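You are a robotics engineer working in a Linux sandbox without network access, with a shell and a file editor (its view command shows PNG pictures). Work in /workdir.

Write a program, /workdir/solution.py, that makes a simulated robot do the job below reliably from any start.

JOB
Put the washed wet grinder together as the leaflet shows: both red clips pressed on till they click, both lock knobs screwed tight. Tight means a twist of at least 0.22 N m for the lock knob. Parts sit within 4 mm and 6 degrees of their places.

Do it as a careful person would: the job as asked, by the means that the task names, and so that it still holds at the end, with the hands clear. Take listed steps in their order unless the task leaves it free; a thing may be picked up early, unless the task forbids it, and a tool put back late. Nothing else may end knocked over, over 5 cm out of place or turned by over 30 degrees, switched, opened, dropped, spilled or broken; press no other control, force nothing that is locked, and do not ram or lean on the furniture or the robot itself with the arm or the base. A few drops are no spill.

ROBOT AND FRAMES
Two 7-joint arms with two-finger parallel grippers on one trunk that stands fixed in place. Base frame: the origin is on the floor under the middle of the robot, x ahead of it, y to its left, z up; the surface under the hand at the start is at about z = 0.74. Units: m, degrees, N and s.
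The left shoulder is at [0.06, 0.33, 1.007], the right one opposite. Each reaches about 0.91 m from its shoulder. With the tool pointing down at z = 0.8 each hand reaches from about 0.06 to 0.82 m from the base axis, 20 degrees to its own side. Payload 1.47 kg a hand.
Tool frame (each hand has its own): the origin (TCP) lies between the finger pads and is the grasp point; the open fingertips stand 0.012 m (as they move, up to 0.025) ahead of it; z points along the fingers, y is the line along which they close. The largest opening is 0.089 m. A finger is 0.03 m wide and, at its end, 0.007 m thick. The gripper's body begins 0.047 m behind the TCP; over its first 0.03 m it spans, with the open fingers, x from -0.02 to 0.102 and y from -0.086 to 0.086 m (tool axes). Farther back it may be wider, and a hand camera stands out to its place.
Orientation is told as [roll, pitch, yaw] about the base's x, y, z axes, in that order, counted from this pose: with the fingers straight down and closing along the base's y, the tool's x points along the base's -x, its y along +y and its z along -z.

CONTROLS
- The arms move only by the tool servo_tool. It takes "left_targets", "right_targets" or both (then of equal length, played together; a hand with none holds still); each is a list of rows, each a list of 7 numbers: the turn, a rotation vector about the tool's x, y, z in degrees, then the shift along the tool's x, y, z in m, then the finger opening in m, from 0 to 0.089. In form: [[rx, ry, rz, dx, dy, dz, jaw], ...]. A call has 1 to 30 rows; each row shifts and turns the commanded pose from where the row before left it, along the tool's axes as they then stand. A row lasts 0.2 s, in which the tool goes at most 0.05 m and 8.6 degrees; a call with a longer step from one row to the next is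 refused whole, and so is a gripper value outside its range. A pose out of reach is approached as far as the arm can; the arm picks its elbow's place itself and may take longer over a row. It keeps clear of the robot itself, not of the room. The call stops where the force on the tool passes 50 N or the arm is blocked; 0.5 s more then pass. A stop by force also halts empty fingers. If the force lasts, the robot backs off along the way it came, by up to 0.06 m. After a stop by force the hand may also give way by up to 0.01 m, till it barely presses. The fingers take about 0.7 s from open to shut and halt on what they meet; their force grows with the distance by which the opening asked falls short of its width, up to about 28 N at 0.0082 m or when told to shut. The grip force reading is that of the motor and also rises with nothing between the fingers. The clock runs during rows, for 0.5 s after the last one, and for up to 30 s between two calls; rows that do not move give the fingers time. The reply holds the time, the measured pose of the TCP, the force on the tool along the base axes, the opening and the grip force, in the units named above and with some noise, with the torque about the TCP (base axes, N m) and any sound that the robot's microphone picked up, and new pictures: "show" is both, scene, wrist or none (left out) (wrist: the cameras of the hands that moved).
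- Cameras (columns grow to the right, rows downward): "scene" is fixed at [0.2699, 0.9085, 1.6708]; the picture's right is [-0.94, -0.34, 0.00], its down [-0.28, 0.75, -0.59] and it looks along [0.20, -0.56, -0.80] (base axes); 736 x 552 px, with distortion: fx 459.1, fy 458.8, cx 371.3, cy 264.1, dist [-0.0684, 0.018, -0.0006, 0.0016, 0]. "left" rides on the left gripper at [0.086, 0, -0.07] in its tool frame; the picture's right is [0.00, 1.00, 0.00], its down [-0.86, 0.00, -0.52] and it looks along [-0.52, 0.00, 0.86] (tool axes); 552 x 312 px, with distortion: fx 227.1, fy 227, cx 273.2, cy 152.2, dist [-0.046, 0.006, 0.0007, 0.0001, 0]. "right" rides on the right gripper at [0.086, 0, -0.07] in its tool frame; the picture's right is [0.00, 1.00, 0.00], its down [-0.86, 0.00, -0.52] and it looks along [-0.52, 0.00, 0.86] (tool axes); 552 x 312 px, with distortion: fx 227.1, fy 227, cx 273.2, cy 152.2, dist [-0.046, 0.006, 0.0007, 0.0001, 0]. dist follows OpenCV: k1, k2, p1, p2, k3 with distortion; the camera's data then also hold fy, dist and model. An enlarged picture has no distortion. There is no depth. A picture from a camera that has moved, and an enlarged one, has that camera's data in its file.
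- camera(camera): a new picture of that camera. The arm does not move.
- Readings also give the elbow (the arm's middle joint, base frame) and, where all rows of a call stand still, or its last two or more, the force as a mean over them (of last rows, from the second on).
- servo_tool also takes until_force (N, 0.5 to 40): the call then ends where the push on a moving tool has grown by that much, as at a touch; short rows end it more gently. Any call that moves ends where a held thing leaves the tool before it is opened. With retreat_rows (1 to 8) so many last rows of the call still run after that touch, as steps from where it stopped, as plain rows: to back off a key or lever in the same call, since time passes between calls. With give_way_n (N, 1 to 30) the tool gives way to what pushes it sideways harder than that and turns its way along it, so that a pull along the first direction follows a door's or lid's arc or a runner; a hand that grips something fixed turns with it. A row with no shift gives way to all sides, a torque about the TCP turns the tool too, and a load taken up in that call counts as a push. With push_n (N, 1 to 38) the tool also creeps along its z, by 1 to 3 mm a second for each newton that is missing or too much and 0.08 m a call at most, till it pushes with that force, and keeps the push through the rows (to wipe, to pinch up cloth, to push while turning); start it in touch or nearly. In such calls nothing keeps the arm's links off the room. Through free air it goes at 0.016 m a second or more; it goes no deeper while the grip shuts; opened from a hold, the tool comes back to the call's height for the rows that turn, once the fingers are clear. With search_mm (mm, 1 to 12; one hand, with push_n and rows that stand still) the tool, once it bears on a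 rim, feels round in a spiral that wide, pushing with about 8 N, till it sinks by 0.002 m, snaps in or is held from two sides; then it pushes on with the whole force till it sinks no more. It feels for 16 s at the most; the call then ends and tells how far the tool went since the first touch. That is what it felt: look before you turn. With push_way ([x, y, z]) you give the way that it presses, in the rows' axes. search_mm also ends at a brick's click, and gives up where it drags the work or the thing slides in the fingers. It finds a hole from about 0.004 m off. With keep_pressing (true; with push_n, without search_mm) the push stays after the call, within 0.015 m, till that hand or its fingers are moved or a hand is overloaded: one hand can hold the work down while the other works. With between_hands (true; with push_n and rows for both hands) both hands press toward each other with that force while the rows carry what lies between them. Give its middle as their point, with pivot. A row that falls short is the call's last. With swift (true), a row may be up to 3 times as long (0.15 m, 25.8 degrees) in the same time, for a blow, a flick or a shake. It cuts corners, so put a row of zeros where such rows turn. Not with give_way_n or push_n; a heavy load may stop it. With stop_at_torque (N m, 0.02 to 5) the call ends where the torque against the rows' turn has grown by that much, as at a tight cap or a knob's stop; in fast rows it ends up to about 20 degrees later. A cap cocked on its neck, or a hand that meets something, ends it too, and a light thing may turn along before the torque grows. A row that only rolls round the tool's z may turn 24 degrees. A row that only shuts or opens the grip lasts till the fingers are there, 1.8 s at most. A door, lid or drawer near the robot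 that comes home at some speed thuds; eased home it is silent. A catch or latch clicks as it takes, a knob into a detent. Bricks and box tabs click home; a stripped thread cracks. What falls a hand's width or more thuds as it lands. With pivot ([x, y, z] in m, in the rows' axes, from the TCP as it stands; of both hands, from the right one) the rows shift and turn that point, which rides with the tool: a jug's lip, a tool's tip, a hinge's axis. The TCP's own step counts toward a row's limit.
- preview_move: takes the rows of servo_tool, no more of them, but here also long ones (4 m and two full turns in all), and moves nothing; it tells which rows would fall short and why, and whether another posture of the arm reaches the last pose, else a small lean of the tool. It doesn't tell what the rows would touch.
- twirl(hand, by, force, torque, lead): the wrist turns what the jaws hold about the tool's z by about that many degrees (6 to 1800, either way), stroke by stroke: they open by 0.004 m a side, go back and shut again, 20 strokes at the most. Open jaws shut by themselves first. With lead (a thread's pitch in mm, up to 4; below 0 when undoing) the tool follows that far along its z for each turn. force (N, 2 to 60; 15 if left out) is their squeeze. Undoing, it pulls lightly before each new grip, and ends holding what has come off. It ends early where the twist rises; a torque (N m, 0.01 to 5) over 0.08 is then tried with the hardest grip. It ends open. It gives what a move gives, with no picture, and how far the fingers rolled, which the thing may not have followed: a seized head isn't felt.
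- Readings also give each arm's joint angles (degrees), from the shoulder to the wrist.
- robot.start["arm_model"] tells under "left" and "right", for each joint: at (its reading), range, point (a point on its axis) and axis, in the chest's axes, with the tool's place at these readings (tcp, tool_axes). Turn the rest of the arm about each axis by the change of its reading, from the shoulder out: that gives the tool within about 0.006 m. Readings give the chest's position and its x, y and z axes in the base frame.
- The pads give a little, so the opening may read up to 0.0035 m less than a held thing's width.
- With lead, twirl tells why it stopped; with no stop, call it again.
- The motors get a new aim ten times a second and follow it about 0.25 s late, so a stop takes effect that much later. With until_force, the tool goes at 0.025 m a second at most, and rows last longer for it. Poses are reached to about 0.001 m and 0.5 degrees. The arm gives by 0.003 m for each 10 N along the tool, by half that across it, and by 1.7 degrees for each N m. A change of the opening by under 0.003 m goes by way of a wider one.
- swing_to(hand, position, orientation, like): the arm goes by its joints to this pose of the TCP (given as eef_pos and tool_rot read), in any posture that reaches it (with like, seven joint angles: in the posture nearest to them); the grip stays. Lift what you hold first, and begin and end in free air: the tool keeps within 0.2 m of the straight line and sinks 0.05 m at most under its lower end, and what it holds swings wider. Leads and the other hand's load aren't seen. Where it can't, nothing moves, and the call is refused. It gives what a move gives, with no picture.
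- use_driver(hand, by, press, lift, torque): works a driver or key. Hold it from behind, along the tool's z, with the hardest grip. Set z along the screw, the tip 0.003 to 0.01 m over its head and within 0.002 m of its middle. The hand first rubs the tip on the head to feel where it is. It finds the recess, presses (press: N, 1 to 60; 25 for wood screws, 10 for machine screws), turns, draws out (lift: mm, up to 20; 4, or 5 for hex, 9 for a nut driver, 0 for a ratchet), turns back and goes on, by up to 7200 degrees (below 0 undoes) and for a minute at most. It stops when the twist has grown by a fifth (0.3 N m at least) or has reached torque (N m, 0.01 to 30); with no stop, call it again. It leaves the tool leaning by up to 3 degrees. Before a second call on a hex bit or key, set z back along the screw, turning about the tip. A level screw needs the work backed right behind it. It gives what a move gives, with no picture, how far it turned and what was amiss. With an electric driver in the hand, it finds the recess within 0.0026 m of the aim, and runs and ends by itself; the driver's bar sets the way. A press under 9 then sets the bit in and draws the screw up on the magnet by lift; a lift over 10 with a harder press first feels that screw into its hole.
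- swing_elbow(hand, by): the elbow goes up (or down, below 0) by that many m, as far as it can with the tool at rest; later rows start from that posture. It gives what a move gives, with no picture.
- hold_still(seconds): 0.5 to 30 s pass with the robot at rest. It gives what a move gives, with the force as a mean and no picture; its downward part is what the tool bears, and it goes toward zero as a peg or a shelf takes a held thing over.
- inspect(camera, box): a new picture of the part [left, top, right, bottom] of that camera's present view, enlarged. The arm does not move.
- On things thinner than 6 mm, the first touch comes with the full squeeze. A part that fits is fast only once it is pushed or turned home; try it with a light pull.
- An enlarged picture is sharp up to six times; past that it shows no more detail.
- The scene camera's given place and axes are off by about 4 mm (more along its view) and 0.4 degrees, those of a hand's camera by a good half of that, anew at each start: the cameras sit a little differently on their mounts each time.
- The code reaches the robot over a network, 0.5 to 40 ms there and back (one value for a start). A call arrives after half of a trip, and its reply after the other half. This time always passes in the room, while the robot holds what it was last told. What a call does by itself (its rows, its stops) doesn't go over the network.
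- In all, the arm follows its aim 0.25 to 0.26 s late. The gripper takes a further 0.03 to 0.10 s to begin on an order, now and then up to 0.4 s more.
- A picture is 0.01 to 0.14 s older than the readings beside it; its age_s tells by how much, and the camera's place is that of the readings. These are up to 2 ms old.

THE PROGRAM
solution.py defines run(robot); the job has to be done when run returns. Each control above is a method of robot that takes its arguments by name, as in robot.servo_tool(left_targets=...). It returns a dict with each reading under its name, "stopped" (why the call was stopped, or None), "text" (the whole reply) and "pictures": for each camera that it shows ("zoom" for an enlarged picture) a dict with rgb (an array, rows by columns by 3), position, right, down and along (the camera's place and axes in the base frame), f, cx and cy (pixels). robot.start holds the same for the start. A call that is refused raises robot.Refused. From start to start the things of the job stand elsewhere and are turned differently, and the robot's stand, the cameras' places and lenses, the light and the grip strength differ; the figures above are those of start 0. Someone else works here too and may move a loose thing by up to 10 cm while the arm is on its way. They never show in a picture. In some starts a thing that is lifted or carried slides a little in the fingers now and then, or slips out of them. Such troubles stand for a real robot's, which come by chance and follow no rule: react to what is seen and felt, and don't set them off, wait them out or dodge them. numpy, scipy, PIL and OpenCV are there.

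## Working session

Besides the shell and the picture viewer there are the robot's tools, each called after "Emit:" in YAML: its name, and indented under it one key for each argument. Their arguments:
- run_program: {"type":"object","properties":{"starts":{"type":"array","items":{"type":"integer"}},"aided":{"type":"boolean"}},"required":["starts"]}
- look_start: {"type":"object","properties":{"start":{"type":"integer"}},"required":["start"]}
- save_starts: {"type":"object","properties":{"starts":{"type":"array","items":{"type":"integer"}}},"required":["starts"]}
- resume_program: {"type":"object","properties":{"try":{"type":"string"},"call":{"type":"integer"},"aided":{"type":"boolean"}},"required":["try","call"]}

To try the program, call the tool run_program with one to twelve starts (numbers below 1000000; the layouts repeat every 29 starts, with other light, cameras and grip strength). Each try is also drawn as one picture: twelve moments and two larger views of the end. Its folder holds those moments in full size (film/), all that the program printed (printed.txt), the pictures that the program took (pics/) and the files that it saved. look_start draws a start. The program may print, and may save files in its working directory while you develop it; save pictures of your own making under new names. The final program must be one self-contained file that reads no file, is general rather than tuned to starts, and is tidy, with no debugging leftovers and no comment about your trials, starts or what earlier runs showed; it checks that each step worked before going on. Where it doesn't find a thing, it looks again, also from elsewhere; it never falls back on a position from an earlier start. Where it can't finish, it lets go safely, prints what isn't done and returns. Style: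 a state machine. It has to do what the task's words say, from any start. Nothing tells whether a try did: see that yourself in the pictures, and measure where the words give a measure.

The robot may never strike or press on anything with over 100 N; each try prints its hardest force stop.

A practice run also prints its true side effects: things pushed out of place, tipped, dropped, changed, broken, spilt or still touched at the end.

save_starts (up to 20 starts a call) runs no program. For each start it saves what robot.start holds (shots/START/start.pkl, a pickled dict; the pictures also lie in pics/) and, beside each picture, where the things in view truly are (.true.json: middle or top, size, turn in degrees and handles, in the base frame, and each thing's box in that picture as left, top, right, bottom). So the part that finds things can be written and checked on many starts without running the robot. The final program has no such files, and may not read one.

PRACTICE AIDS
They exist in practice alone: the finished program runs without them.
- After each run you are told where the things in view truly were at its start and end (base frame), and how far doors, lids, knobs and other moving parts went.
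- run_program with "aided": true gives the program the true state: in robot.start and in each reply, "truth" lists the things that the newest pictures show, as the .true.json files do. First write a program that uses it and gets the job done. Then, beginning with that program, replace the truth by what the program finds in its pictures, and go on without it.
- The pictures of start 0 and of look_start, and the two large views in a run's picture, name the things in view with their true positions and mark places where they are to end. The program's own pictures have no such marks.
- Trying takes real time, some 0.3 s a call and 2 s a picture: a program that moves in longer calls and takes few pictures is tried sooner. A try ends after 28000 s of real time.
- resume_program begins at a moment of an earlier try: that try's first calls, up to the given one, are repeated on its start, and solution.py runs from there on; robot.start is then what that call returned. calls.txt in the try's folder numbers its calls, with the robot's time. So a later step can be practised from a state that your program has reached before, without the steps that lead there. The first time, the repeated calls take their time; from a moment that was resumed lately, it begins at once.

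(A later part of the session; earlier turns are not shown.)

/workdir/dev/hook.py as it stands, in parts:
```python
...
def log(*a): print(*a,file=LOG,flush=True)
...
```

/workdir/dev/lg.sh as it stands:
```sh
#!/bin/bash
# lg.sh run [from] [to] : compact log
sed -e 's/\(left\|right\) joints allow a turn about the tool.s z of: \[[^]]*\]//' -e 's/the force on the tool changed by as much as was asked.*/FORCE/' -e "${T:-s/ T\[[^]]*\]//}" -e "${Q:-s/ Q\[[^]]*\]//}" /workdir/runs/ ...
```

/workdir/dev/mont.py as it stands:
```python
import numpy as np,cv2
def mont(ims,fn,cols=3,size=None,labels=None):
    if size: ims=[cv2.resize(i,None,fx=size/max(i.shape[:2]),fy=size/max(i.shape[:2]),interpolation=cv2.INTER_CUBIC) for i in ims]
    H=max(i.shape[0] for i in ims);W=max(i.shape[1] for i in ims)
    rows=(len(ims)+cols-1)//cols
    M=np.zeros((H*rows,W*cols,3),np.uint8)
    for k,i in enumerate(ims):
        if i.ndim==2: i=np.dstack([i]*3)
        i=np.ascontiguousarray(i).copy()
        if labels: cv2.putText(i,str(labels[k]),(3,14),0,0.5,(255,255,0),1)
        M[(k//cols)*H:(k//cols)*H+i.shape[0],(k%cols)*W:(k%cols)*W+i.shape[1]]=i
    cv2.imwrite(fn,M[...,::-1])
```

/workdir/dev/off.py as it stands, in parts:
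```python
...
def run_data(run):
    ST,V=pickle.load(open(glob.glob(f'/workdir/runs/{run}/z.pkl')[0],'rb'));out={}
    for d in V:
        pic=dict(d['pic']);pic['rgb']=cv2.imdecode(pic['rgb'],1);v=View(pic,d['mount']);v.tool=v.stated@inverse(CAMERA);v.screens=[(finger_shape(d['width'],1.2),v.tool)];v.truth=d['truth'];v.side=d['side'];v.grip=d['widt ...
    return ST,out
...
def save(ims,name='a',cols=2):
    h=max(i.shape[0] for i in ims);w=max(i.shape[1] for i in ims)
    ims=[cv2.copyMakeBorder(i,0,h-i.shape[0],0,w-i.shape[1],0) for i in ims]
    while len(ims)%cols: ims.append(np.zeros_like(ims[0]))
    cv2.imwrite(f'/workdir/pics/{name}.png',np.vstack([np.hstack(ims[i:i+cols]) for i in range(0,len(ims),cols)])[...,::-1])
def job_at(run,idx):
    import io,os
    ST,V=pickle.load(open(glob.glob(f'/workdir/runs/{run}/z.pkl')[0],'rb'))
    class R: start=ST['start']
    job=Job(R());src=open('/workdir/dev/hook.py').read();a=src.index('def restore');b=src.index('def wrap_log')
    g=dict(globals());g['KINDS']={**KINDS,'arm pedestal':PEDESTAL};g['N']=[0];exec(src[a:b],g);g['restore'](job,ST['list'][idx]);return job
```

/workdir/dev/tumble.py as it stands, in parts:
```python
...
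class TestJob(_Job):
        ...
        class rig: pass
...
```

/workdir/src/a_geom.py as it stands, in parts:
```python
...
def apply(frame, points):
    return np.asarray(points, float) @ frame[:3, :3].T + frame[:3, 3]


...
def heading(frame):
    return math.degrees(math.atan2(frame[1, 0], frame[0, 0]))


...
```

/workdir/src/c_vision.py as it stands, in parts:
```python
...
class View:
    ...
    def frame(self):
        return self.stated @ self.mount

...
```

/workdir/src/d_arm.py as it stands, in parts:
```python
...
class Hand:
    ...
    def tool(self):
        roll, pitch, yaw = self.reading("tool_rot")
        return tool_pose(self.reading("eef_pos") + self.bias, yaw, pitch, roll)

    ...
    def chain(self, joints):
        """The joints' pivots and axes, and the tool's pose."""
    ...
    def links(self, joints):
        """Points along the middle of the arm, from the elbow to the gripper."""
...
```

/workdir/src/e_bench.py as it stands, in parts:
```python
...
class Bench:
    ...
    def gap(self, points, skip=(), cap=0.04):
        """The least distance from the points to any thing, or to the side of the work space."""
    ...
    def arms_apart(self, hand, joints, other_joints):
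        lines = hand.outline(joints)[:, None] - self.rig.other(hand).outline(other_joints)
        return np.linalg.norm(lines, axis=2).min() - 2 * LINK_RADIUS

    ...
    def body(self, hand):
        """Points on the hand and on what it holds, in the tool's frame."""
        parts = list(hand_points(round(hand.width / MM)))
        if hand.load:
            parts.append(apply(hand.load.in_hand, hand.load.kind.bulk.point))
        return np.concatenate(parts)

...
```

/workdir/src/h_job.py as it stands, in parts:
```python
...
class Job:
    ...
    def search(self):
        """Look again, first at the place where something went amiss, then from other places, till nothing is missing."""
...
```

```bash
cd /workdir; export Q="s/xxx//" W=300; dev/lg.sh 024_start5 293 332;  dev/lg.sh 024_start5 385 420; echo; dev/lg.sh 024_start8 400 445
```

```text
 PLAN 1s green wiper right cost 7.6 pitch 38 RELAY from [577.6 -152.2 7.9] h56.5 l90.0 to [540.6 -87.9 0.0] h-150.0 l0.0
== approach #37 n225 real 539 cpu 60
  226 t330 servo r n1  p[580.5 -156.8 121.4] F[0.6 -0.5 -0.3] w44.2 g0 Q[-7.2 24.1 28.4 106.8 -13.9 52.5 -140.2] 
  227 t337 servo r n28  p[605.5 -165.2 139.8] F[0.5 -0.1 0.6] w44.2 g0 Q[1.7 51.5 8.8 58.1 17.7 99.4 41.0] 
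  228 t338 servo r n1  p[605.3 -165.3 139.3] F[-0.5 -0.4 0.3] w43.7 g0 Q[1.7 51.4 8.8 58.3 17.7 99.3 40.9] 
 sight_closely 0.2s green wiper 0.71 q0.71 m1.1 s1.00 [576.6 -151.5 7.9] h56.6 l90.0 true [605.3 -171.7 0.0] h57.0 l0.0 tilt90
  230 t341 servo r n13 {'until_force': 7} p[605.1 -165.3 80.4] F[0.6 -0.1 0.8] w43.7 g0 Q[2.1 54.6 8.3 62.2 17.4 92.7 38.5] 
  231 t342 servo r n1  p[605.4 -165.3 80.0] F[0.0 -0.1 -0.4] w43.8 g0 Q[2.1 54.7 8.3 62.1 17.4 92.7 38.5] 
 sight_closely 0.2s green wiper 0.61 q0.61 m0.6 s1.00 [575.9 -151.4 7.9] h57.0 l90.0 true [605.3 -171.7 0.0] h57.0 l0.0 tilt90
== take #38 n232 real 563 cpu 61
  233 t345 servo r n13 {'until_force': 7} p[604.0 -164.2 31.1] F[0.0 -0.6 -0.6] w43.8 g0 Q[2.6 58.8 8.0 62.9 17.0 88.2 36.5] 
  234 t346 servo r n1  p[604.4 -164.3 32.0] F[0.1 -0.7 3.2] w20.8 g28 Q[2.6 58.7 8.0 63.0 17.0 88.2 36.6] 
  235 t347 servo r n1  p[604.3 -164.3 32.1] F[0.4 0.5 2.6] w20.8 g28 Q[2.6 58.6 8.0 63.0 17.0 88.2 36.6] 
 measure_grip 0.1s [573.2 -150.5 7.9] h57.0 l90.0 true [606.2 -170.9 0.0] h56.0 l0.0 tilt91
== lift #39 n236 real 569 cpu 61
  237 t348 servo r n4  p[604.0 -163.8 55.8] F[-0.8 0.5 -0.7] w20.8 g28 Q[2.4 56.6 8.2 62.8 17.1 90.4 37.3] 
== carry #40 n237 real 570 cpu 61
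  238 t355 servo r n30  p[548.3 -112.1 160.6] F[0.8 -0.1 -0.9] w20.3 g28 Q[-18.3 35.1 30.0 95.4 32.4 76.7 -124.1] 
  239 t356 servo r n3  p[546.3 -111.7 99.3] F[-0.7 -0.5 -0.9] w20.3 g28 Q[-17.1 40.7 28.8 97.0 31.3 70.9 -127.8] 
  240 t357 swing r n0 {'by': 0.15} p[546.4 -111.6 99.5] F[-0.6 -0.7 -0.1] w20.3 g28 Q[-10.8 38.9 20.9 96.5 36.2 73.2 -130.7] right hand out of reach, approached as far as the arm can: row 1
  241 t358 servo r n1  p[546.3 -111.6 99.3] F[-0.6 0.0 0.3] w20.3 g28 Q[-10.8 38.9 20.9 96.5 36.2 73.2 -130.7] 
 measure_slide 0.7s [0.34 0.1  0.05 0.33 0.33 0.33 0.33] slide [1.1 -1.8 -15.0][-2.6 -0.5 3.2] at [537.3 -86.9 51.1] h-146.9 l2.5 true [552.0 -97.1 33.0] h135.0 l0.0 tilt64
  243 t360 servo r n6 {'until_force': 7} p[548.6 -111.2 70.9] F[0.3 0.6 0.5] w20.3 g28 Q[-10.1 39.4 20.5 99.8 37.2 66.4 -131.9] 
== align #41 n243 real 587 cpu 62
  244 t361 servo r n1  p[548.6 -110.7 71.3] F[-0.5 0.6 -0.3] w20.3 g28 Q[-10.1 39.5 20.5 99.8 37.2 66.4 -131.9] 
 measure_slide 0.8s [0.12 0.08 0.28 0.23 0.12 0.22 0.22] slide [0.0 0.0 0.0][-0.0 0.0 -0.0] at [541.8 -87.6 21.5] h-149.8 l0.3 true [538.3 -89.5 39.0] h-141.0 l0.0 tilt7
== insert #42 n245 real 590 cpu 63
  246 t363 servo r n2 {'until_force': 7} p[548.1 -111.1 63.7] F[1.0 -0.5 0.1] w20.3 g28 Q[-10.0 40.3 20.5 99.8 37.2 65.8 -132.4] 
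  247 t364 servo r n2 {'until_force': 7} p[548.7 -110.7 58.5] F[0.2 0.1 -0.5] w20.3 g28 Q[-9.9 41.0 20.4 99.5 37.1 65.4 -132.6] 
  248 t364 servo r n2 {'until_force': 7} p[547.4 -111.6 53.9] F[0.4 0.4 -0.5] w20.3 g28 Q[-10.0 41.1 20.4 100.2 37.5 64.5 -132.9] 
  249 t366 servo r n7 {'until_force': 6} p[547.4 -111.1 41.8] F[0.7 -0.3 0.3] w20.3 g28 Q[-9.8 42.6 20.4 99.9 37.4 63.6 -133.6] 
!! SETBACK the green wiper met nothing at its place
 shortfall -7.6
== recover #43 n249 real 596 cpu 63
  250 t368 servo r n3  p[547.5 -111.1 42.0] F[-0.4 -0.4 -0.6] w20.3 g28 Q[-9.8 42.6 20.4 99.9 37.4 63.6 -133.6] 
  251 t369 servo r n7 {'until_force': 15} p[547.9 -111.2 72.9] F[0.1 -0.1 -0.4] w20.3 g27 Q[-10.5 39.0 20.9 100.3 37.4 66.1 -131.6] 
== carry #44 n251 real 600 cpu 63
  252 t376 servo r n30  p[618.3 -171.9 125.6] F[-0.2 0.0 -0.4] w20.3 g28 Q[3.9 57.0 4.6 50.1 19.4 102.8 38.9] 
  253 t377 servo r n2  p[617.8 -171.0 97.9] F[-0.3 -0.4 -0.9] w20.3 g28 Q[4.1 58.2 4.4 52.5 19.3 99.5 37.7] 
  254 t378 servo r n1  p[617.8 -171.0 98.3] F[1.1 0.2 0.0] w20.3 g28 Q[4.0 58.1 4.4 52.5 19.3 99.4 37.7] 
  295 t461 servo r n2  p[549.2 -111.2 97.6] F[-1.1 0.6 -0.5] w20.8 g28 Q[-17.3 41.7 29.4 96.0 30.6 71.0 -127.4] 
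  296 t462 swing r n0 {'by': 0.15} p[549.3 -111.2 97.9] F[0.7 -0.3 0.7] w20.8 g28 Q[-9.5 39.5 19.4 95.5 36.9 73.9 -131.2] right hand out of reach, approached as far as the arm can: row 1
  297 t463 servo r n1  p[549.3 -111.2 97.8] F[-0.2 0.3 -0.3] w20.8 g28 Q[-9.5 39.5 19.4 95.5 36.9 73.9 -131.2] 
 measure_slide 0.9s [0.04 0.16 0.23 0.05 0.21 0.39 0.39] slide [3.1 -1.7 -26.8][-2.2 -0.5 8.2] at [537.9 -87.0 42.0] h-141.8 l2.3 true [538.3 -90.5 41.0] h-141.0 l0.0 tilt7
  299 t465 servo r n4 {'until_force': 7} p[545.5 -111.5 77.9] F[0.8 -1.0 -0.5] w20.8 g28 Q[-10.1 35.8 19.6 104.7 42.5 63.4 -132.3] 
== align #57 n299 real 787 cpu 88
  300 t466 servo r n1  p[545.5 -111.4 77.8] F[0.0 0.4 0.1] w20.8 g28 Q[-10.1 35.9 19.6 104.6 42.5 63.4 -132.3] 
 measure_slide 0.8s [0.21 0.22 0.46 0.46 0.08 0.21 0.2 ] slide [-0.2 -8.1 15.5][-8.8 1.3 2.6] at [535.2 -80.4 36.5] h-147.2 l9.1 true [538.4 -91.3 46.0] h-146.0 l0.0 tilt2
== insert #58 n301 real 791 cpu 89
  302 t468 servo r n4 {'until_force': 7} p[546.3 -113.9 58.4] F[0.4 0.0 -1.0] w20.8 g28 Q[-6.0 32.8 17.8 109.4 40.2 53.6 -128.2] 
  303 t469 servo r n1 {'until_force': 7} p[546.6 -113.0 53.9] F[-0.7 -0.7 0.3] w20.8 g28 Q[-5.9 33.5 17.9 109.1 40.2 53.2 -128.5] 
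  304 t469 servo r n1 {'until_force': 7} p[546.8 -113.1 48.9] F[-0.4 0.0 -0.4] w20.8 g28 Q[-5.9 34.1 17.9 109.1 40.3 52.8 -128.8] 
  305 t471 servo r n6 {'until_force': 6} p[546.5 -112.1 36.4] F[0.3 0.3 -0.7] w20.8 g28 Q[-5.7 35.7 18.0 108.8 40.5 51.6 -129.6] 
!! SETBACK the green wiper met nothing at its place
 shortfall -9.4
== recover #59 n305 real 798 cpu 89
  306 t472 servo r n3  p[546.5 -112.3 36.6] F[0.1 -0.4 -0.4] w20.8 g28 Q[-5.7 35.7 18.0 108.9 40.5 51.6 -129.6] 
  307 t474 servo r n6 {'until_force': 15} p[546.0 -111.7 66.1] F[-0.4 0.8 -0.3] w20.8 g28 Q[-6.1 32.1 18.2 109.1 39.7 54.5 -127.6] 
== carry #60 n307 real 802 cpu 89
  308 t481 servo r n30  p[633.5 -176.0 99.5] F[0.2 0.1 -0.8] w20.8 g28 Q[4.8 57.4 1.7 52.9 21.3 96.5 32.9] 
  309 t481 servo r n1  p[633.4 -176.0 99.6] F[0.4 -0.5 -0.2] w20.8 g28 Q[4.8 57.4 1.7 52.9 21.3 96.5 32.9] 
 measure_slide 0.2s [0.42 0.59 0.59] slide [-2.7 -5.5 3.4][-7.6 5.4 1.2] at [604.4 -159.7 58.5] h66.7 l67.5 true [636.7 -181.5 65.0] h59.0 l0.0 tilt87
  311 t484 servo r n10 {'until_force': 7} p[633.3 -178.7 53.7] F[0.5 -0.1 -0.3] w20.8 g28 Q[1.7 63.7 3.5 51.1 25.0 95.5 31.9] 
== align #61 n311 real 818 cpu 89
  312 t485 servo r n1  p[633.2 -178.6 53.6] F[0.9 0.5 0.5] w20.8 g28 Q[1.7 63.7 3.4 51.1 25.0 95.5 31.9] 
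 measure_slide 0.1s [0.52 0.62 0.62] slide [0.3 0.1 0.5][-0.7 0.3 0.2] at [602.9 -156.6 16.5] h62.2 l72.5 true [619.7 -174.5 0.0] h59.0 l0.0 tilt90
== insert #62 n313 real 822 cpu 89
  314 t486 servo r n4 {'until_force': 7} p[630.0 -178.7 51.3] F[-0.9 -0.6 0.0] w20.8 g28 Q[1.2 80.6 8.6 22.1 21.1 111.7 41.0] right hand out of reach, approached as far as the arm can: row 2 (row 2: the arm is stretched; short by 0.003 m and 6.0 degrees)
!! SETBACK the arm fell short
 shortfall 19.9
== recover #63 n314 real 824 cpu 89
  315 t487 servo r n3  p[630.8 -178.3 51.6] F[0.4 0.1 -0.3] w20.8 g28 Q[1.1 80.5 8.7 22.3 21.0 111.5 41.0] 
  316 t489 servo r n7 {'until_force': 15} p[630.3 -178.8 81.7] F[0.5 -0.5 -0.3] w20.8 g28 Q[0.6 78.6 11.3 21.2 19.4 114.1 42.9] 
== carry #64 n316 real 828 cpu 89
!! SETBACK there is no way to carry the green wiper
== recover #65 n316 real 831 cpu 90

== lift #64 n316 real 882 cpu 96
  317 t562 servo r n4  p[534.2 -3.5 54.3] F[0.2 0.2 -0.1] w26.8 g28 Q[20.1 33.8 16.4 101.9 -12.5 46.1 86.8] 
== carry #65 n317 real 884 cpu 96
  318 t568 servo r n27  p[538.5 -1.8 232.4] F[0.2 -0.3 0.2] w26.8 g28 Q[2.8 26.2 40.2 88.1 -17.5 72.0 -50.0] 
  319 t569 swing r n0 {'by': 0.15} p[538.3 -1.5 232.6] F[0.9 0.1 -0.2] w26.8 g28 Q[13.0 23.3 26.7 88.3 -10.9 70.7 -54.1] right hand out of reach, approached as far as the arm can: row 1
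  320 t572 servo r n12  p[538.3 -4.9 95.3] F[-0.2 -0.1 1.0] w26.8 g28 Q[9.6 32.5 29.0 99.7 -19.7 52.7 -88.1] 
  321 t573 swing r n0 {'by': 0.15} p[538.7 -4.9 95.9] F[0.5 -0.3 -0.1] w26.8 g28 Q[19.2 30.2 17.6 100.0 -11.8 51.4 -93.1] right hand out of reach, approached as far as the arm can: row 1
  322 t574 servo r n1  p[538.7 -4.9 95.7] F[-0.3 -0.8 -0.4] w26.8 g28 Q[19.1 30.3 17.7 100.0 -11.8 51.4 -93.1] 
 measure_slide 0.7s [0.54 0.53 0.53 0.25 0.16 0.73 0.73] slide [24.1 0.3 11.9][0.2 -37.8 0.2] at [539.6 -7.3 51.7] h-44.9 l51.9 true [537.0 -3.0 68.0] h135.0 l0.0 tilt1
  324 t577 servo r n7 {'until_force': 7} p[552.2 -9.5 65.8] F[-0.4 -1.9 -0.7] w26.8 g28 Q[0.8 49.6 28.3 82.0 14.4 68.4 -119.6] 
== align #66 n324 real 911 cpu 98
  325 t577 servo r n1  p[551.8 -10.7 65.7] F[-0.2 0.0 -0.3] w26.8 g28 Q[0.7 49.5 28.3 82.1 14.4 68.5 -119.7] 
 measure_slide 0.2s [0.72 0.33 0.33] slide [-0.0 0.0 0.0][0.0 0.0 -0.0] at [532.7 5.5 29.9] h161.5 l90.2 true [535.0 -6.0 0.0] h-44.0 l0.0 tilt1
== insert #67 n326 real 914 cpu 98
  327 t579 servo r n2 {'until_force': 7} p[550.6 -14.2 58.4] F[-0.3 -0.4 0.1] w26.8 g28 Q[0.4 49.9 28.2 82.8 14.3 67.7 -120.3] 
  328 t579 servo r n1 {'until_force': 7} p[551.2 -13.9 53.6] F[-0.2 -0.3 0.3] w26.8 g28 Q[0.5 50.5 28.1 82.6 14.2 67.3 -120.4] 
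  329 t580 servo r n2 {'until_force': 7} p[550.0 -14.4 48.3] F[-0.2 0.3 -0.9] w26.8 g28 Q[0.5 50.7 28.0 83.0 14.2 66.7 -120.7] 
  330 t582 servo r n6 {'until_force': 6} p[550.8 -13.8 35.7] F[-0.1 -0.1 0.8] w26.8 g28 Q[0.8 52.3 27.7 82.5 13.8 65.8 -121.1] 
!! SETBACK the red clip met nothing at its place
 shortfall -8.8
== recover #68 n330 real 921 cpu 98
  331 t583 servo r n3  p[550.9 -13.8 35.9] F[0.0 0.8 -0.1] w26.8 g28 Q[0.8 52.2 27.8 82.5 13.8 65.8 -121.1] 
  332 t585 servo r n6 {'until_force': 15} p[549.5 -14.3 66.3] F[-0.7 0.0 -0.4] w26.8 g27 Q[0.0 49.0 28.6 83.1 14.3 68.2 -119.9] 
== carry #69 n332 real 925 cpu 98
  333 t586 swing r n0 {'by': 0.15} p[549.6 -14.5 66.1] F[0.5 0.8 -0.4] w26.8 g28 Q[6.5 47.0 19.4 82.7 21.6 69.8 -124.1] right hand out of reach, approached as far as the arm can: row 1
  334 t593 servo r n30  p[522.8 7.5 240.7] F[0.2 0.7 -0.8] w26.8 g27 Q[42.9 20.6 8.5 94.4 -42.7 74.4 110.2] 
  335 t594 servo r n5  p[523.2 6.6 195.2] F[0.7 0.7 1.4] w26.8 g28 Q[42.8 23.0 8.0 97.9 -44.4 69.7 114.2] stops so far: 1, the hardest at 50 N | stopped in row 3 (right hand): the force on the tool passed its limit at 50 N (the readings are from after the stop); the commanded pose is now the measure
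!! SETBACK stopped in row 3 (right hand): the force on the tool passed its limit at 50 N (the readings are from after the stop); the commanded pose is now the measured one
== recover #70 n335 real 941 cpu 98
  336 t595 servo r n3  p[523.0 6.1 194.9] F[-0.3 -1.4 -0.4] w26.8 g28 Q[42.8 23.0 7.9 98.0 -44.5 69.7 114.5] stops so far: 1, the hardest at 50 N
  337 t597 servo r n6 {'until_force': 15} p[522.7 4.7 224.9] F[0.5 -0.4 -0.2] w26.8 g28 Q[42.9 21.1 8.1 96.2 -43.4 72.7 111.8] stops so far: 1, the hardest at 50 N
== carry #71 n337 real 945 cpu 98
  338 t599 servo r n8  p[522.4 3.6 112.2] F[-1.1 -5.4 2.8] w26.8 g28 Q[42.9 28.9 6.2 102.6 -48.1 60.6 122.0] stops so far: 1, the hardest at 50 N
  339 t600 servo r n1  p[522.4 3.6 112.1] F[-1.7 -5.9 3.7] w26.8 g27 Q[42.9 28.9 6.2 102.6 -48.1 60.6 122.0] stops so far: 1, the hardest at 50 N
 measure_slide 0.2s [0.66 0.41 0.41] slide [-0.0 0.0 0.0][0.0 0.0 -0.0] at [541.7 -12.0 75.5] h66.8 l89.7 true [537.0 -3.0 68.0] h135.0 l0.0 tilt1
  341 t601 servo r n9 {'until_force': 7} p[521.9 3.6 109.6] F[-0.8 -4.1 0.2] w26.8 g28 Q[43.1 29.3 6.2 102.3 -47.9 61.2 121.9] stops so far: 1, the hardest at 50 N | stopped in row 2 (right hand): FORCE
!! SETBACK stopped in row 2 (right hand): FORCE
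== recover #72 n341 real 954 cpu 98
  342 t602 servo r n3  p[521.9 3.4 110.4] F[1.4 -3.2 -1.0] w26.8 g28 Q[43.3 29.4 6.1 102.1 -48.1 61.6 121.8] stops so far: 1, the hardest at 50 N
  343 t604 servo r n7 {'until_force': 15} p[521.6 2.7 138.4] F[-2.4 -7.0 -2.5] w26.8 g28 Q[43.2 26.9 6.6 101.3 -46.7 64.4 118.6] stops so far: 1, the hardest at 50 N
== carry #73 n343 real 960 cpu 98
  344 t606 servo r n10  p[525.3 15.3 187.2] F[1.5 -0.6 3.4] w26.8 g28 Q[42.5 19.3 6.4 105.3 -47.0 58.3 121.2] stops so far: 2, the hardest at 74 N | stopped in row 9 (right hand): the force on the tool passed its limit at 74 N (the readings are from after the stop); the commanded pose is now the mea
!! SETBACK stopped in row 9 (right hand): the force on the tool passed its limit at 74 N (the readings are from after the stop); the commanded pose is now the measured one
== recover #74 n344 real 966 cpu 98
  345 t608 servo r n3  p[525.4 15.6 187.5] F[-0.6 -1.1 3.7] w26.8 g27 Q[42.5 19.5 6.5 105.0 -46.6 58.5 120.8] stops so far: 2, the hardest at 74 N
  346 t609 servo r n7 {'until_force': 15} p[524.2 16.7 218.3] F[-0.4 0.4 -0.5] w26.8 g28 Q[42.6 17.5 7.0 102.7 -44.6 62.1 117.6] stops so far: 2, the hardest at 74 N
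```

```bash
cd /workdir; ls runs/024_start8 runs/024_start8/film; cat > /tmp/a.py <<'E'
exec(open('/workdir/dev/off.py').read())
job=job_at('024_start8',70)
b=job.bench;h=job.rig.right
for t in b.things: print(t.kind.name,t.frame[:3,3].round(3),round(heading(t.frame)))
print(h.tool.round(3)); print(job.rig.left.tool.round(3), np.degrees(job.rig.left.joints))
for q in ([42.8,23.0,8.0,97.9,-44.4,69.7,114.2],[42.9,28.9,6.2,102.6,-48.1,60.6,122.0],[42.5,19.3,6.4,105.3,-47.0,58.3,121.2]):
    j=np.radians(q);P,A,T=h.chain(j)
    print(T[:3,3].round(3),T[:3,2].round(2),T[:3,0].round(2));print(P.round(3))
    L=h.links(j)
    print('links',[(t.kind.name,round(t.gap(L,0.15),3)) for t in b.things if t.gap(L,0.15)<0.15])
    B=apply(T,b.body(h))
    print('body',[(t.kind.name,round(t.gap(B,0.15),3)) for t in b.things if t.gap(B,0.1)<0.1])
    print('apart',b.arms_apart(h,j,job.rig.left.joints))
E
OMP_NUM_THREADS=1 python3 /tmp/a.py
```

```text
runs/024_start8:
calls.txt
film
film.png
log.txt
pics
printed.txt
solution.py
z.pkl

runs/024_start8/film:
00_0s.png
01_31s.png
02_60s.png
03_89s.png
04_116s.png
05_155s.png
06_199s.png
07_258s.png
08_337s.png
09_438s.png
10_543s.png
11_643s.png
arm pedestal [0.06 0.33 0.74] 0
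arm pedestal [ 0.06 -0.33  0.74] 0
black coupler [0.406 0.207 0.74 ] 14
grinder drum [0.469 0.577 0.74 ] -78
white bush [0.442 0.135 0.74 ] 13
roller cradle [ 0.458 -0.08   0.74 ] -84
roller stone [0.777 0.052 0.74 ] -133
green wiper [0.401 0.806 0.74 ] -141
roller stone [ 0.392 -0.238  0.74 ] 164
green wiper [0.626 0.768 0.74 ] 151
drum lid [0.736 0.53  0.74 ] -179
lock arm [ 0.82  -0.148  0.74 ] -173
red clip [0.446 0.079 0.74 ] -88
lock knob [ 0.611 -0.328  0.74 ] -35
lock knob [ 0.488 -0.26   0.74 ] -101
grinder base [0.599 0.281 0.74 ] -90
leaflet [0.872 0.31  0.74 ] -90
red clip [0.533 0.005 0.77 ] 178
[[ 0.567 -0.695  0.442  0.523]
 [-0.547 -0.719 -0.429  0.007]
 [ 0.616  0.001 -0.788  0.935]
 [ 0.     0.     0.     1.   ]]
[[ 1.     0.003  0.     0.331]
 [ 0.003 -1.    -0.002  0.548]
 [ 0.     0.002 -1.     1.1  ]
 [ 0.     0.     0.     1.   ]] [ -9.  -27.2 -22.2 118.7  -9.9  86.9 -28.2]
[0.524 0.008 0.935] [ 0.44 -0.43 -0.79] [ 0.57 -0.55  0.62]
[[ 0.06  -0.33   1.007]
 [ 0.06  -0.33   1.007]
 [ 0.144 -0.252  1.277]
 [ 0.174 -0.214  1.256]
 [ 0.384  0.046  1.148]
 [ 0.384  0.046  1.148]
 [ 0.457  0.072  1.053]]
links [('grinder base', 0.123)]
body [('roller cradle', 0.07), ('grinder base', -0.003)]
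apart 0.2882930541252457
[0.524 0.004 0.851] [ 0.44 -0.42 -0.79] [ 0.56 -0.56  0.61]
[[ 0.06  -0.33   1.007]
 [ 0.06  -0.33   1.007]
 [ 0.164 -0.234  1.263]
 [ 0.193 -0.198  1.238]
 [ 0.392  0.038  1.07 ]
 [ 0.392  0.038  1.07 ]
 [ 0.457  0.066  0.97 ]]
links [('arm pedestal', 0.15), ('grinder base', 0.1)]
body [('roller cradle', 0.039), ('red clip', 0.07), ('grinder base', -0.003), ('red clip', 0.028)]
apart 0.3067259413113245
[0.526 0.014 0.926] [ 0.51 -0.31 -0.8 ] [ 0.53 -0.62  0.58]
[[ 0.06  -0.33   1.007]
 [ 0.06  -0.33   1.007]
 [ 0.132 -0.265  1.284]
 [ 0.164 -0.227  1.266]
 [ 0.376  0.021  1.136]
 [ 0.376  0.021  1.136]
 [ 0.449  0.061  1.046]]
links [('grinder base', 0.116)]
body [('roller cradle', 0.072), ('grinder base', -0.002)]
apart 0.3067948879810628
```

```bash
cd /workdir; cat > /tmp/a.py <<'E'
exec(open('/workdir/dev/off.py').read())
import re
ims=[]
for run,line in (('024_start8',319),('024_start2',573),('024_start7',679),('024_start8',197)):
    ST,V=run_data(run)
    L=open(f'/workdir/runs/{run}/log.txt').read().split('\n')
    n0=[int(re.search(r' n(\d+)',l).group(1)) for l in L[:line] if l.startswith('== examine')][-1]
    n1=[int(re.search(r' n(\d+)',l).group(1)) for l in L[line:] if l.startswith('== ')][0]
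    vs=[V[n] for n in sorted(V) if n0<n<=n1]
    print(run,len(vs),vs[0].rgb.shape)
    row=[cv2.resize(v.rgb,None,fx=.6,fy=.6,interpolation=cv2.INTER_AREA) for v in vs]
    ims+=row+[row[0]*0]*(4-len(row))
save(ims,cols=4)
E
OMP_NUM_THREADS=1 python3 /tmp/a.py
```

```text
024_start8 4 (315, 552, 3)
024_start2 4 (315, 552, 3)
024_start7 3 (315, 552, 3)
024_start8 4 (315, 552, 3)
```

View /workdir/pics/a.png

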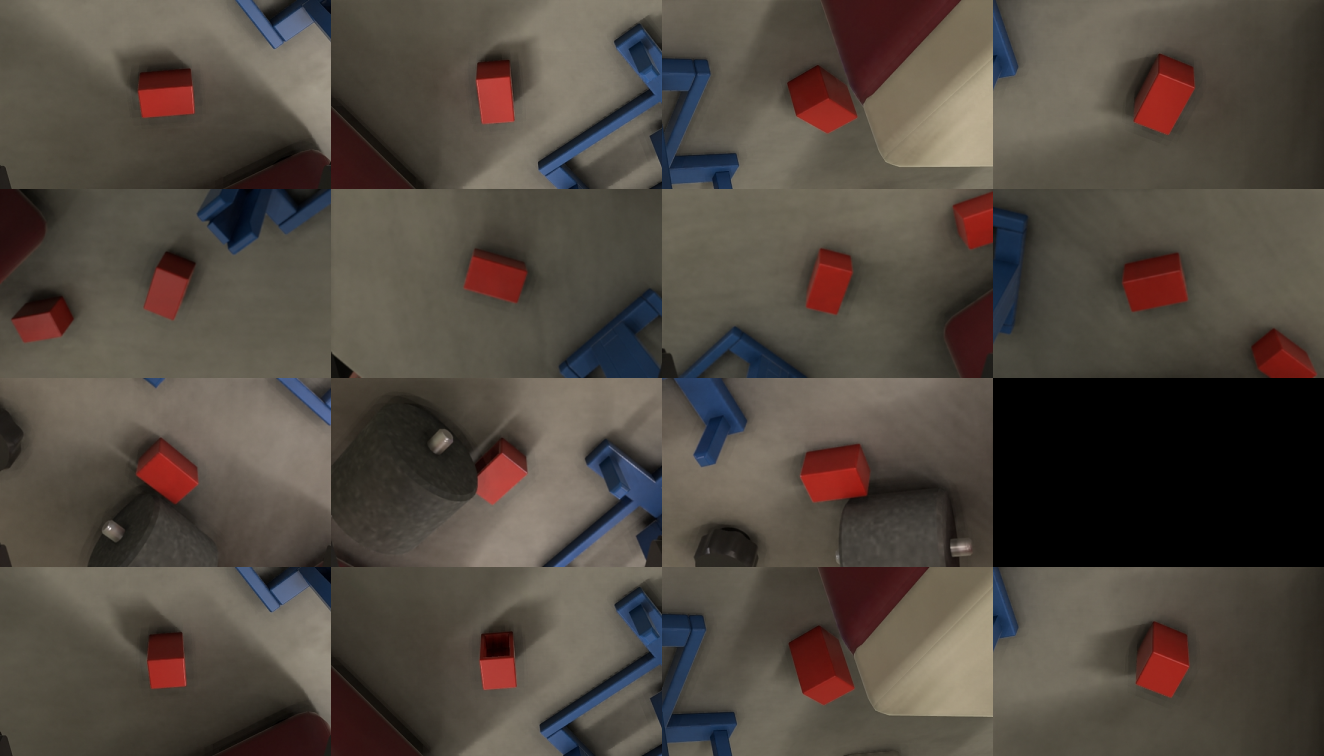

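```bash
cd /workdir; grep -h "position" runs/02[34]*/log.txt | cut -c1-420 | head; cat > /tmp/a.py <<'E'
exec(open('/workdir/dev/off.py').read())
import re
ims=[]
for run,line in (('024_start3',142),('024_start5',291),('024_start13',322)):
    ST,V=run_data(run)
    L=open(f'/workdir/runs/{run}/log.txt').read().split('\n')
    n0=[int(re.search(r' n(\d+)',l).group(1)) for l in L[:line] if l.startswith('== examine')][-1]
    n1=[int(re.search(r' n(\d+)',l).group(1)) for l in L[line:] if l.startswith('== ')][0]
    vs=[V[n] for n in sorted(V) if n0<n<=n1]
    row=[cv2.resize(v.rgb,None,fx=.6,fy=.6,interpolation=cv2.INTER_AREA) for v in vs]
    ims+=row+[row[0]*0]*(4-len(row))
save(ims,cols=4)
E
OMP_NUM_THREADS=1 python3 /tmp/a.py;  export Q="s/xxx//" W=300; dev/lg.sh 024_start13 336 376
```

```text
  125 t200 swing l n0 {'position': [0.3313, 0.5516, 1.1008], 'orientation': [0.1, 0.1, -179.8], 'like': [-38.33296785444305, -24.73689321971917, -0.7600872050407532, 118.97512409429918, -0.309676194115768, 85.64695237028141, -38.742553482409896]} p[330.3 552.3 360.4] F[-1.0 0.3 -0.6] T[-2.0 0.0 -2.0] w41.6 g0 Q[-37.0 -24.3 -1.8 118.6 -0.6 85.9 -38.2] 
  191 t266 swing l n0 {'position': [0.5204, 0.1593, 1.0799], 'orientation': [-0.6, 0.5, -135.8], 'like': [20.369927601702198, 2.879735672511579, 0.3877258984369924, 94.90580158115456, -0.6454003912056165, 82.58767657372786, 65.05887715511828]} p[521.4 158.5 339.8] F[-0.2 0.0 0.9] T[0.0 1.0 -4.0] w13.9 g0 Q[17.8 2.8 2.9 95.1 -0.6 82.5 65.0] 
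== take #38 n262 real 756 cpu 108
  263 t449 servo l n8 {'until_force': 7} p[359.8 -329.6 35.9] F[-0.2 0.6 4.8] w37.6 g0 Q[65.7 50.8 7.3 86.2 -94.8 36.0 119.9] 
  264 t450 servo l n1  p[359.2 -331.2 40.5] F[-1.0 2.6 9.9] w21.0 g22 Q[65.6 50.4 7.4 86.3 -94.8 35.7 120.1] 
  265 t450 servo l n1  p[359.4 -331.4 40.6] F[-1.0 1.3 10.5] w20.6 g22 Q[65.6 50.4 7.4 86.3 -94.9 35.7 120.1] 
 measure_grip 0.1s [387.9 -346.7 10.3] h-119.4 l90.0 true [354.8 -336.0 -4.0] h-118.0 l0.0 tilt90
== lift #39 n266 real 763 cpu 108
  267 t452 servo l n4  p[360.1 -330.7 56.6] F[-0.2 -0.6 -0.1] w16.5 g22 Q[65.0 48.4 8.2 87.0 -91.9 36.4 116.2] 
== carry #40 n267 real 766 cpu 108
!! SETBACK there is no way to carry the green wiper
== recover #41 n267 real 776 cpu 111
  268 t456 servo l n3  p[359.8 -330.8 56.6] F[0.2 0.3 -0.3] w16.5 g22 Q[65.1 48.4 8.2 87.0 -92.0 36.4 116.3] 
  269 t458 servo l n7 {'until_force': 15} p[358.4 -329.5 88.0] F[-0.3 0.8 -0.2] w16.5 g22 Q[64.4 44.5 9.2 88.9 -89.1 36.9 112.9] 
== carry #42 n269 real 784 cpu 111
  270 t460 servo l n7  p[358.1 -331.2 108.2] F[0.1 -0.5 0.0] w16.5 g22 Q[100.8 49.4 -40.5 93.2 -47.9 13.5 97.7] 
  271 t462 swing l n0 {'by': 0.15} p[357.8 -331.4 108.1] F[0.2 -0.4 -0.7] w16.5 g22 Q[90.7 45.0 -26.8 91.0 -64.7 20.4 106.4] left hand out of reach, approached as far as the arm can: row 1
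  272 t462 servo l n1  p[358.0 -331.1 107.7] F[0.3 0.0 -0.4] w16.5 g22 Q[90.8 45.1 -26.9 91.1 -64.6 20.3 106.4] 
 measure_slide 0.7s [0.29 0.46 0.46 0.4  0.4  0.39 0.39] slide [10.9 -3.2 1.7][-1.8 -3.3 -0.2] at [385.8 -344.2 66.3] h-133.9 l86.6 true [368.2 -357.4 61.0] h51.0 l0.0 tilt90
  274 t465 servo l n8 {'until_force': 7} p[358.8 -330.2 71.1] F[0.2 -0.6 -0.5] w16.5 g22 Q[95.3 51.6 -34.0 90.0 -74.1 15.5 121.3] 
== align #43 n274 real 800 cpu 112
  275 t466 servo l n1  p[358.9 -329.9 70.9] F[-0.7 -0.2 -0.8] w16.5 g22 Q[95.3 51.5 -34.0 90.0 -74.1 15.5 121.3] 
 measure_slide 0.8s [0.52 0.29 0.14 0.52 0.52 0.52 0.52] slide [-0.0 0.0 0.0][0.0 -0.0 -0.0] at [388.2 -345.6 31.7] h-119.2 l90.0 true [358.4 -358.7 24.0] h-3.0 l0.0 tilt94
== insert #44 n276 real 805 cpu 112
  277 t468 servo l n2 {'until_force': 7} p[359.0 -330.4 63.6] F[0.3 0.4 0.5] w16.5 g22 Q[95.3 52.7 -34.2 89.5 -74.5 15.3 122.4] 
  278 t468 servo l n1 {'until_force': 7} p[359.5 -331.5 58.9] F[-0.4 -0.1 0.0] w16.5 g22 Q[95.1 53.5 -34.1 88.9 -74.6 15.2 122.9] 
  279 t469 servo l n2 {'until_force': 7} p[358.3 -331.9 52.6] F[-0.5 0.2 0.0] w16.5 g22 Q[95.3 54.3 -34.2 88.5 -74.9 15.1 123.7] 
  280 t471 servo l n6 {'until_force': 6} p[359.5 -331.2 45.6] F[1.1 -0.1 5.6] w16.5 g22 Q[95.5 55.5 -34.9 88.0 -75.8 14.4 125.8] 
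!! SETBACK the green wiper met nothing at its place
 shortfall -4.1
== recover #45 n280 real 813 cpu 112
  281 t472 servo l n3  p[359.3 -331.3 45.6] F[0.5 0.4 4.0] w16.5 g21 Q[95.6 55.6 -35.1 88.0 -75.9 14.4 126.0] 
  282 t474 servo l n7 {'until_force': 15} p[359.0 -331.0 71.0] F[-0.1 0.1 0.0] w16.5 g22 Q[95.0 51.6 -33.6 89.8 -74.0 15.7 121.1] 
== carry #46 n282 real 816 cpu 112
  283 t475 swing l n0 {'by': 0.15} p[359.3 -331.2 71.8] F[0.3 -0.8 0.5] w16.5 g22 Q[75.1 46.3 -5.3 88.9 -92.6 30.6 123.7] left hand out of reach, approached as far as the arm can: row 1
  284 t476 servo l n7  p[358.5 -331.5 97.1] F[0.1 0.2 -0.6] w16.5 g22 Q[74.6 43.3 -4.6 90.2 -90.2 30.9 120.1] left hand out of reach, approached as far as the arm can: row 2 (row 2: the arm would meet the other arm; short by 0.025 m and 0.0 degrees)
!! SETBACK the arm fell short
== recover #47 n284 real 820 cpu 112
  285 t478 servo l n3  p[358.4 -331.3 97.7] F[-0.6 -0.2 -1.2] w16.5 g22 Q[74.6 43.2 -4.6 90.3 -90.1 30.9 120.1] 
  286 t478 servo l n7 {'until_force': 15} p[358.4 -331.4 97.8] F[-0.1 -0.2 -0.4] w16.5 g22 Q[74.6 43.2 -4.6 90.2 -90.1 30.9 120.1] left hand out of reach, approached as far as the arm can: row 1 (row 1: the arm would meet the other arm; short by 0.004 m and 0.0 degrees)
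== carry #48 n286 real 823 cpu 113
  287 t479 servo l n7  p[358.4 -331.4 97.8] F[-0.1 0.1 0.4] w16.5 g21 Q[74.6 43.2 -4.6 90.3 -90.1 30.9 120.1] left hand out of reach, approached as far as the arm can: row 1 (row 1: the arm would meet the other arm; short by 0.014 m and 0.0 degrees)
!! SETBACK the arm fell short
```

View /workdir/pics/a.png

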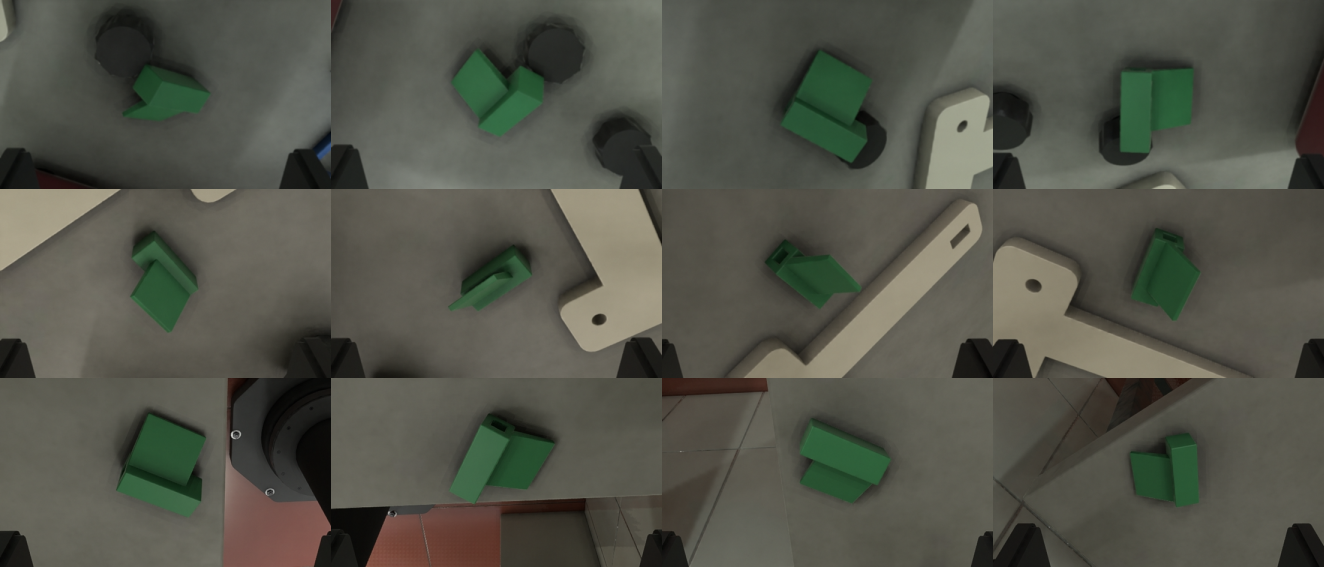

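```bash
cd /workdir; for f in runs/0{19,20,21,22,23,24}_start*/log.txt; do r=$(dirname $f); r=${r#runs/}; grep -n -E "SETBACK.*(left the tool|no longer in)" $f | while IFS=: read n rest; do part=$(head -$n $f | grep PLAN | tail -1 | sed -e 's/ PLAN [0-9]*s //' | cut -c1-100); st=$(head -$n $f | grep "^== " | tail -1 | cut -d' ' -f2); pos=$(head -$n $f | grep -E "^  [0-9]+ t" | tail -1 | grep -o -E "n[0-9]+ |p\[[^]]*\]|row [0-9]+" | tr '\n' ' '); nm=$(echo $part | cut -d' ' -f1,2); after=$(tail -n +$n $f | grep -E "(sight_closely|tell_rest).*$nm" | head -1 | grep -o "true.*"); echo "$r | $part | $st $pos | $after"; done; done 2>/dev/null
```

```text
022_start14 | roller stone right cost 5.0 pitch 0 RELAY from [573.9 -185.3 -0.0] h101.0 l0.0 to [404.3 -132.0 0.0] | carry n9  p[458.5 -138.5 120.5] row 8  | true [570.0 -87.0 0.0] h-79.0 l0.0 tilt0
023_start10 | roller stone right cost 5.1 pitch 0 RELAY from [440.3 -384.3 0.0] h99.5 l0.0 to [355.5 -83.8 0.0] h9 | carry n15  p[436.8 -259.4 144.4] row 7  | true [397.0 -398.0 0.0] h-86.0 l0.0 tilt92
023_start12 | roller stone right cost 8.9 pitch 27 RELAY from [672.0 -12.8 0.0] h84.4 l0.0 to [393.2 -152.4 0.0] h | carry n19  p[649.0 -37.5 262.4] row 8  | true [696.0 -160.0 -11.0] h-106.0 l0.0 tilt38
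023_start12 | red clip right cost 7.1 pitch 12  from [273.2 259.1 -0.0] h-176.1 l0.0 to [499.4 259.1 172.6] h90.5  | carry n18  p[282.6 261.4 60.0] row 2  | true [257.0 260.0 0.0] h5.0 l0.0 tilt90
023_start12 | red clip left cost 2.0 pitch 0  from [293.6 2.3 -0.0] h-134.2 l0.0 to [499.1 259.9 172.9] h-89.4 l0. | carry n17  p[338.8 28.7 213.3] row 7  | true [280.0 -17.0 0.0] h27.0 l0.0 tilt180
023_start5 | roller stone right cost 4.3 pitch 0  from [458.3 -119.9 -0.0] h90.0 l0.0 to [500.7 130.9 113.5] h-89 | carry n30  p[464.6 -105.1 248.1] row 7  | true [461.0 -125.0 -3.0] h-90.0 l0.0 tilt7
024_start10 | lock arm right cost 1.6 pitch 0  from [678.6 -231.0 -0.0] h-174.3 l0.0 to [449.4 229.3 222.3] h-90.0 | lift n4  p[571.3 -242.2 51.7] row 4  | true [678.0 -231.9 0.0] h-174.0 l0.0 tilt0
024_start7 | roller stone right cost 7.8 pitch 0 RELAY from [413.4 -208.8 20.7] h-139.9 l68.1 to [398.0 -192.0 20 | carry n15  p[394.4 -222.2 185.4] row 9  | true [419.0 -15.0 0.0] h-93.0 l0.0 tilt0
024_start9 | roller stone right cost 4.2 pitch 0  from [360.0 -299.1 0.0] h87.3 l0.0 to [451.1 179.7 114.0] h90.2 | carry n22  p[435.2 -202.4 203.7] row 8  | true [640.0 47.0 0.0] h82.0 l0.0 tilt0
```

```bash
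cd /workdir; for f in runs/0{22,23,24}_start*/log.txt; do grep -B4 -E "SETBACK.*(left the tool|no longer in)" $f | grep -E "^  [0-9]+ t" | tail -2 | sed -e 's/ T\[[^]]*\]//' -e 's/ Q\[[^]]*\]//' | cut -c1-250; done; echo; for f in runs/0{22,23,24}_start*/log.txt; do r=$(dirname $f); grep -E "measure_slide" $f | python3 -c "
import sys,re
out=[]
for l in sys.stdin:
    m=re.search(r'slide \[([^]]*)\]\[([^]]*)\]',l[20:]); 
    a=[float(x) for x in m.group(1).split()];b=[float(x) for x in m.group(2).split()]
    if max(map(abs,a))>2.5 or max(map(abs,b))>4: out.append(f'{a}{b}')
print('$r',len(out),' '.join(out)[:300])
"; done
```

```text
  276 t438 servo r n4  p[575.3 -184.9 67.3] F[0.7 -0.6 -3.7] w55.9 g28 
  277 t440 servo r n9  p[458.5 -138.5 120.5] F[-0.5 1.4 -0.3] w0.0 g21 stopped in row 8 (right hand): the held thing left the tool; the commanded pose is now the measured one
  526 t691 servo r n4  p[437.4 -384.2 68.0] F[0.7 0.0 -3.7] w55.6 g25 
  527 t693 servo r n15  p[436.8 -259.4 144.4] F[-0.4 1.7 -0.1] w0.1 g21 stopped in row 7 (right hand): the held thing left the tool; the commanded pose is now the measured one
  702 t1048 servo l n4  p[291.6 0.1 53.8] F[0.2 0.3 -0.4] w27.3 g28 
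  703 t1051 servo l n17  p[338.8 28.7 213.3] F[0.4 1.0 0.8] w0.1 g23 stopped in row 7 (left hand): the held thing left the tool; the commanded pose is now the measured one
  267 t380 servo r n4  p[457.2 -118.7 67.8] F[0.3 -0.2 -2.5] w55.6 g28 
  268 t382 servo r n30  p[464.6 -105.1 248.1] F[-0.6 0.2 3.4] w0.0 g23 stopped in row 7 (right hand): the held thing left the tool; the commanded pose is now the measured one
  537 t715 servo r n1  p[571.6 -242.0 26.5] F[-0.9 0.0 0.0] w39.9 g25 
  539 t718 servo r n4  p[571.3 -242.2 51.7] F[0.1 0.5 0.4] w0.1 g20 stopped in row 4 (right hand): the held thing left the tool; the commanded pose is now the measured one
  135 t202 servo r n4  p[393.4 -226.1 77.2] F[0.4 -0.6 -3.1] w56.0 g28 
  136 t204 servo r n15  p[394.4 -222.2 185.4] F[0.6 0.1 0.2] w0.2 g22 stopped in row 9 (right hand): the held thing left the tool; the commanded pose is now the measured one
  314 t442 servo r n4  p[360.5 -299.1 68.6] F[0.3 -0.4 -3.2] w55.1 g28 
  315 t445 servo r n22  p[435.2 -202.4 203.7] F[0.2 1.4 1.1] w0.1 g23 stopped in row 8 (right hand): the held thing left the tool; the commanded pose is now the measured one

runs/022_start0 0 
runs/022_start14 1 [-0.0, 0.1, -2.9][-0.0, -0.7, -0.0]
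runs/023_start1 0 
runs/023_start10 1 [0.1, 0.2, -3.4][-0.1, 0.1, 0.8]
runs/023_start11 0 
runs/023_start12 7 [-0.3, 1.7, -12.4][0.1, 0.2, 0.7] [1.1, 3.8, -10.9][2.9, -0.5, -1.3] [-0.5, 0.2, -4.0][0.2, 0.5, 0.7] [3.7, 0.1, -4.2][0.1, -7.9, 0.1] [-2.6, 0.0, 1.6][0.0, 5.6, -0.2] [2.6, -0.0, -1.2][-0.0, -5.4, 0.1] [-1.0, -0.0, -1.7][-0.0, 5.2, -0.3]
runs/023_start2 1 [-0.2, 0.1, -4.2][0.1, 0.5, -0.0]
runs/023_start3 0 
runs/023_start4 0 
runs/023_start5 0 
runs/023_start6 5 [0.0, 0.0, 5.0][0.0, 0.0, -0.3] [0.0, 0.0, 5.5][0.0, 0.0, -0.2] [0.0, -5.8, -2.3][-12.6, -0.1, -0.1] [-0.1, 6.3, -5.8][10.0, 0.1, 0.1] [0.2, -0.0, -2.6][-0.1, -1.8, 0.0]
runs/023_start7 2 [-3.9, 0.2, -0.7][0.1, 0.4, 0.2] [-0.6, 0.3, -5.9][0.1, -0.9, -0.2]
runs/023_start8 0 
runs/023_start9 1 [0.2, 0.1, -6.1][0.3, -0.2, -1.1]
runs/024_start1 0 
runs/024_start10 2 [0.1, 0.4, -3.8][-0.1, 0.1, 1.2] [-0.2, -1.3, -5.0][-0.5, 0.2, -0.3]
runs/024_start11 0 
runs/024_start12 0 
runs/024_start13 3 [3.0, 3.8, -2.5][-1.0, -4.6, 1.9] [-1.3, 1.9, -2.6][-1.0, 1.8, -0.5] [10.9, -3.2, 1.7][-1.8, -3.3, -0.2]
runs/024_start2 0 
runs/024_start3 0 
runs/024_start4 1 [-1.3, -0.0, -1.7][-0.1, 5.5, -0.1]
runs/024_start5 4 [1.1, -1.8, -15.0][-2.6, -0.5, 3.2] [3.1, -1.7, -26.8][-2.2, -0.5, 8.2] [-0.2, -8.1, 15.5][-8.8, 1.3, 2.6] [-2.7, -5.5, 3.4][-7.6, 5.4, 1.2]
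runs/024_start7 1 [3.0, -0.0, -0.2][0.6, -0.1, -6.6]
runs/024_start8 1 [24.1, 0.3, 11.9][0.2, -37.8, 0.2]
runs/024_start9 2 [0.0, 0.6, -4.5][0.3, 0.1, 0.0] [-0.1, 0.4, -4.7][0.2, 0.6, -0.3]
```

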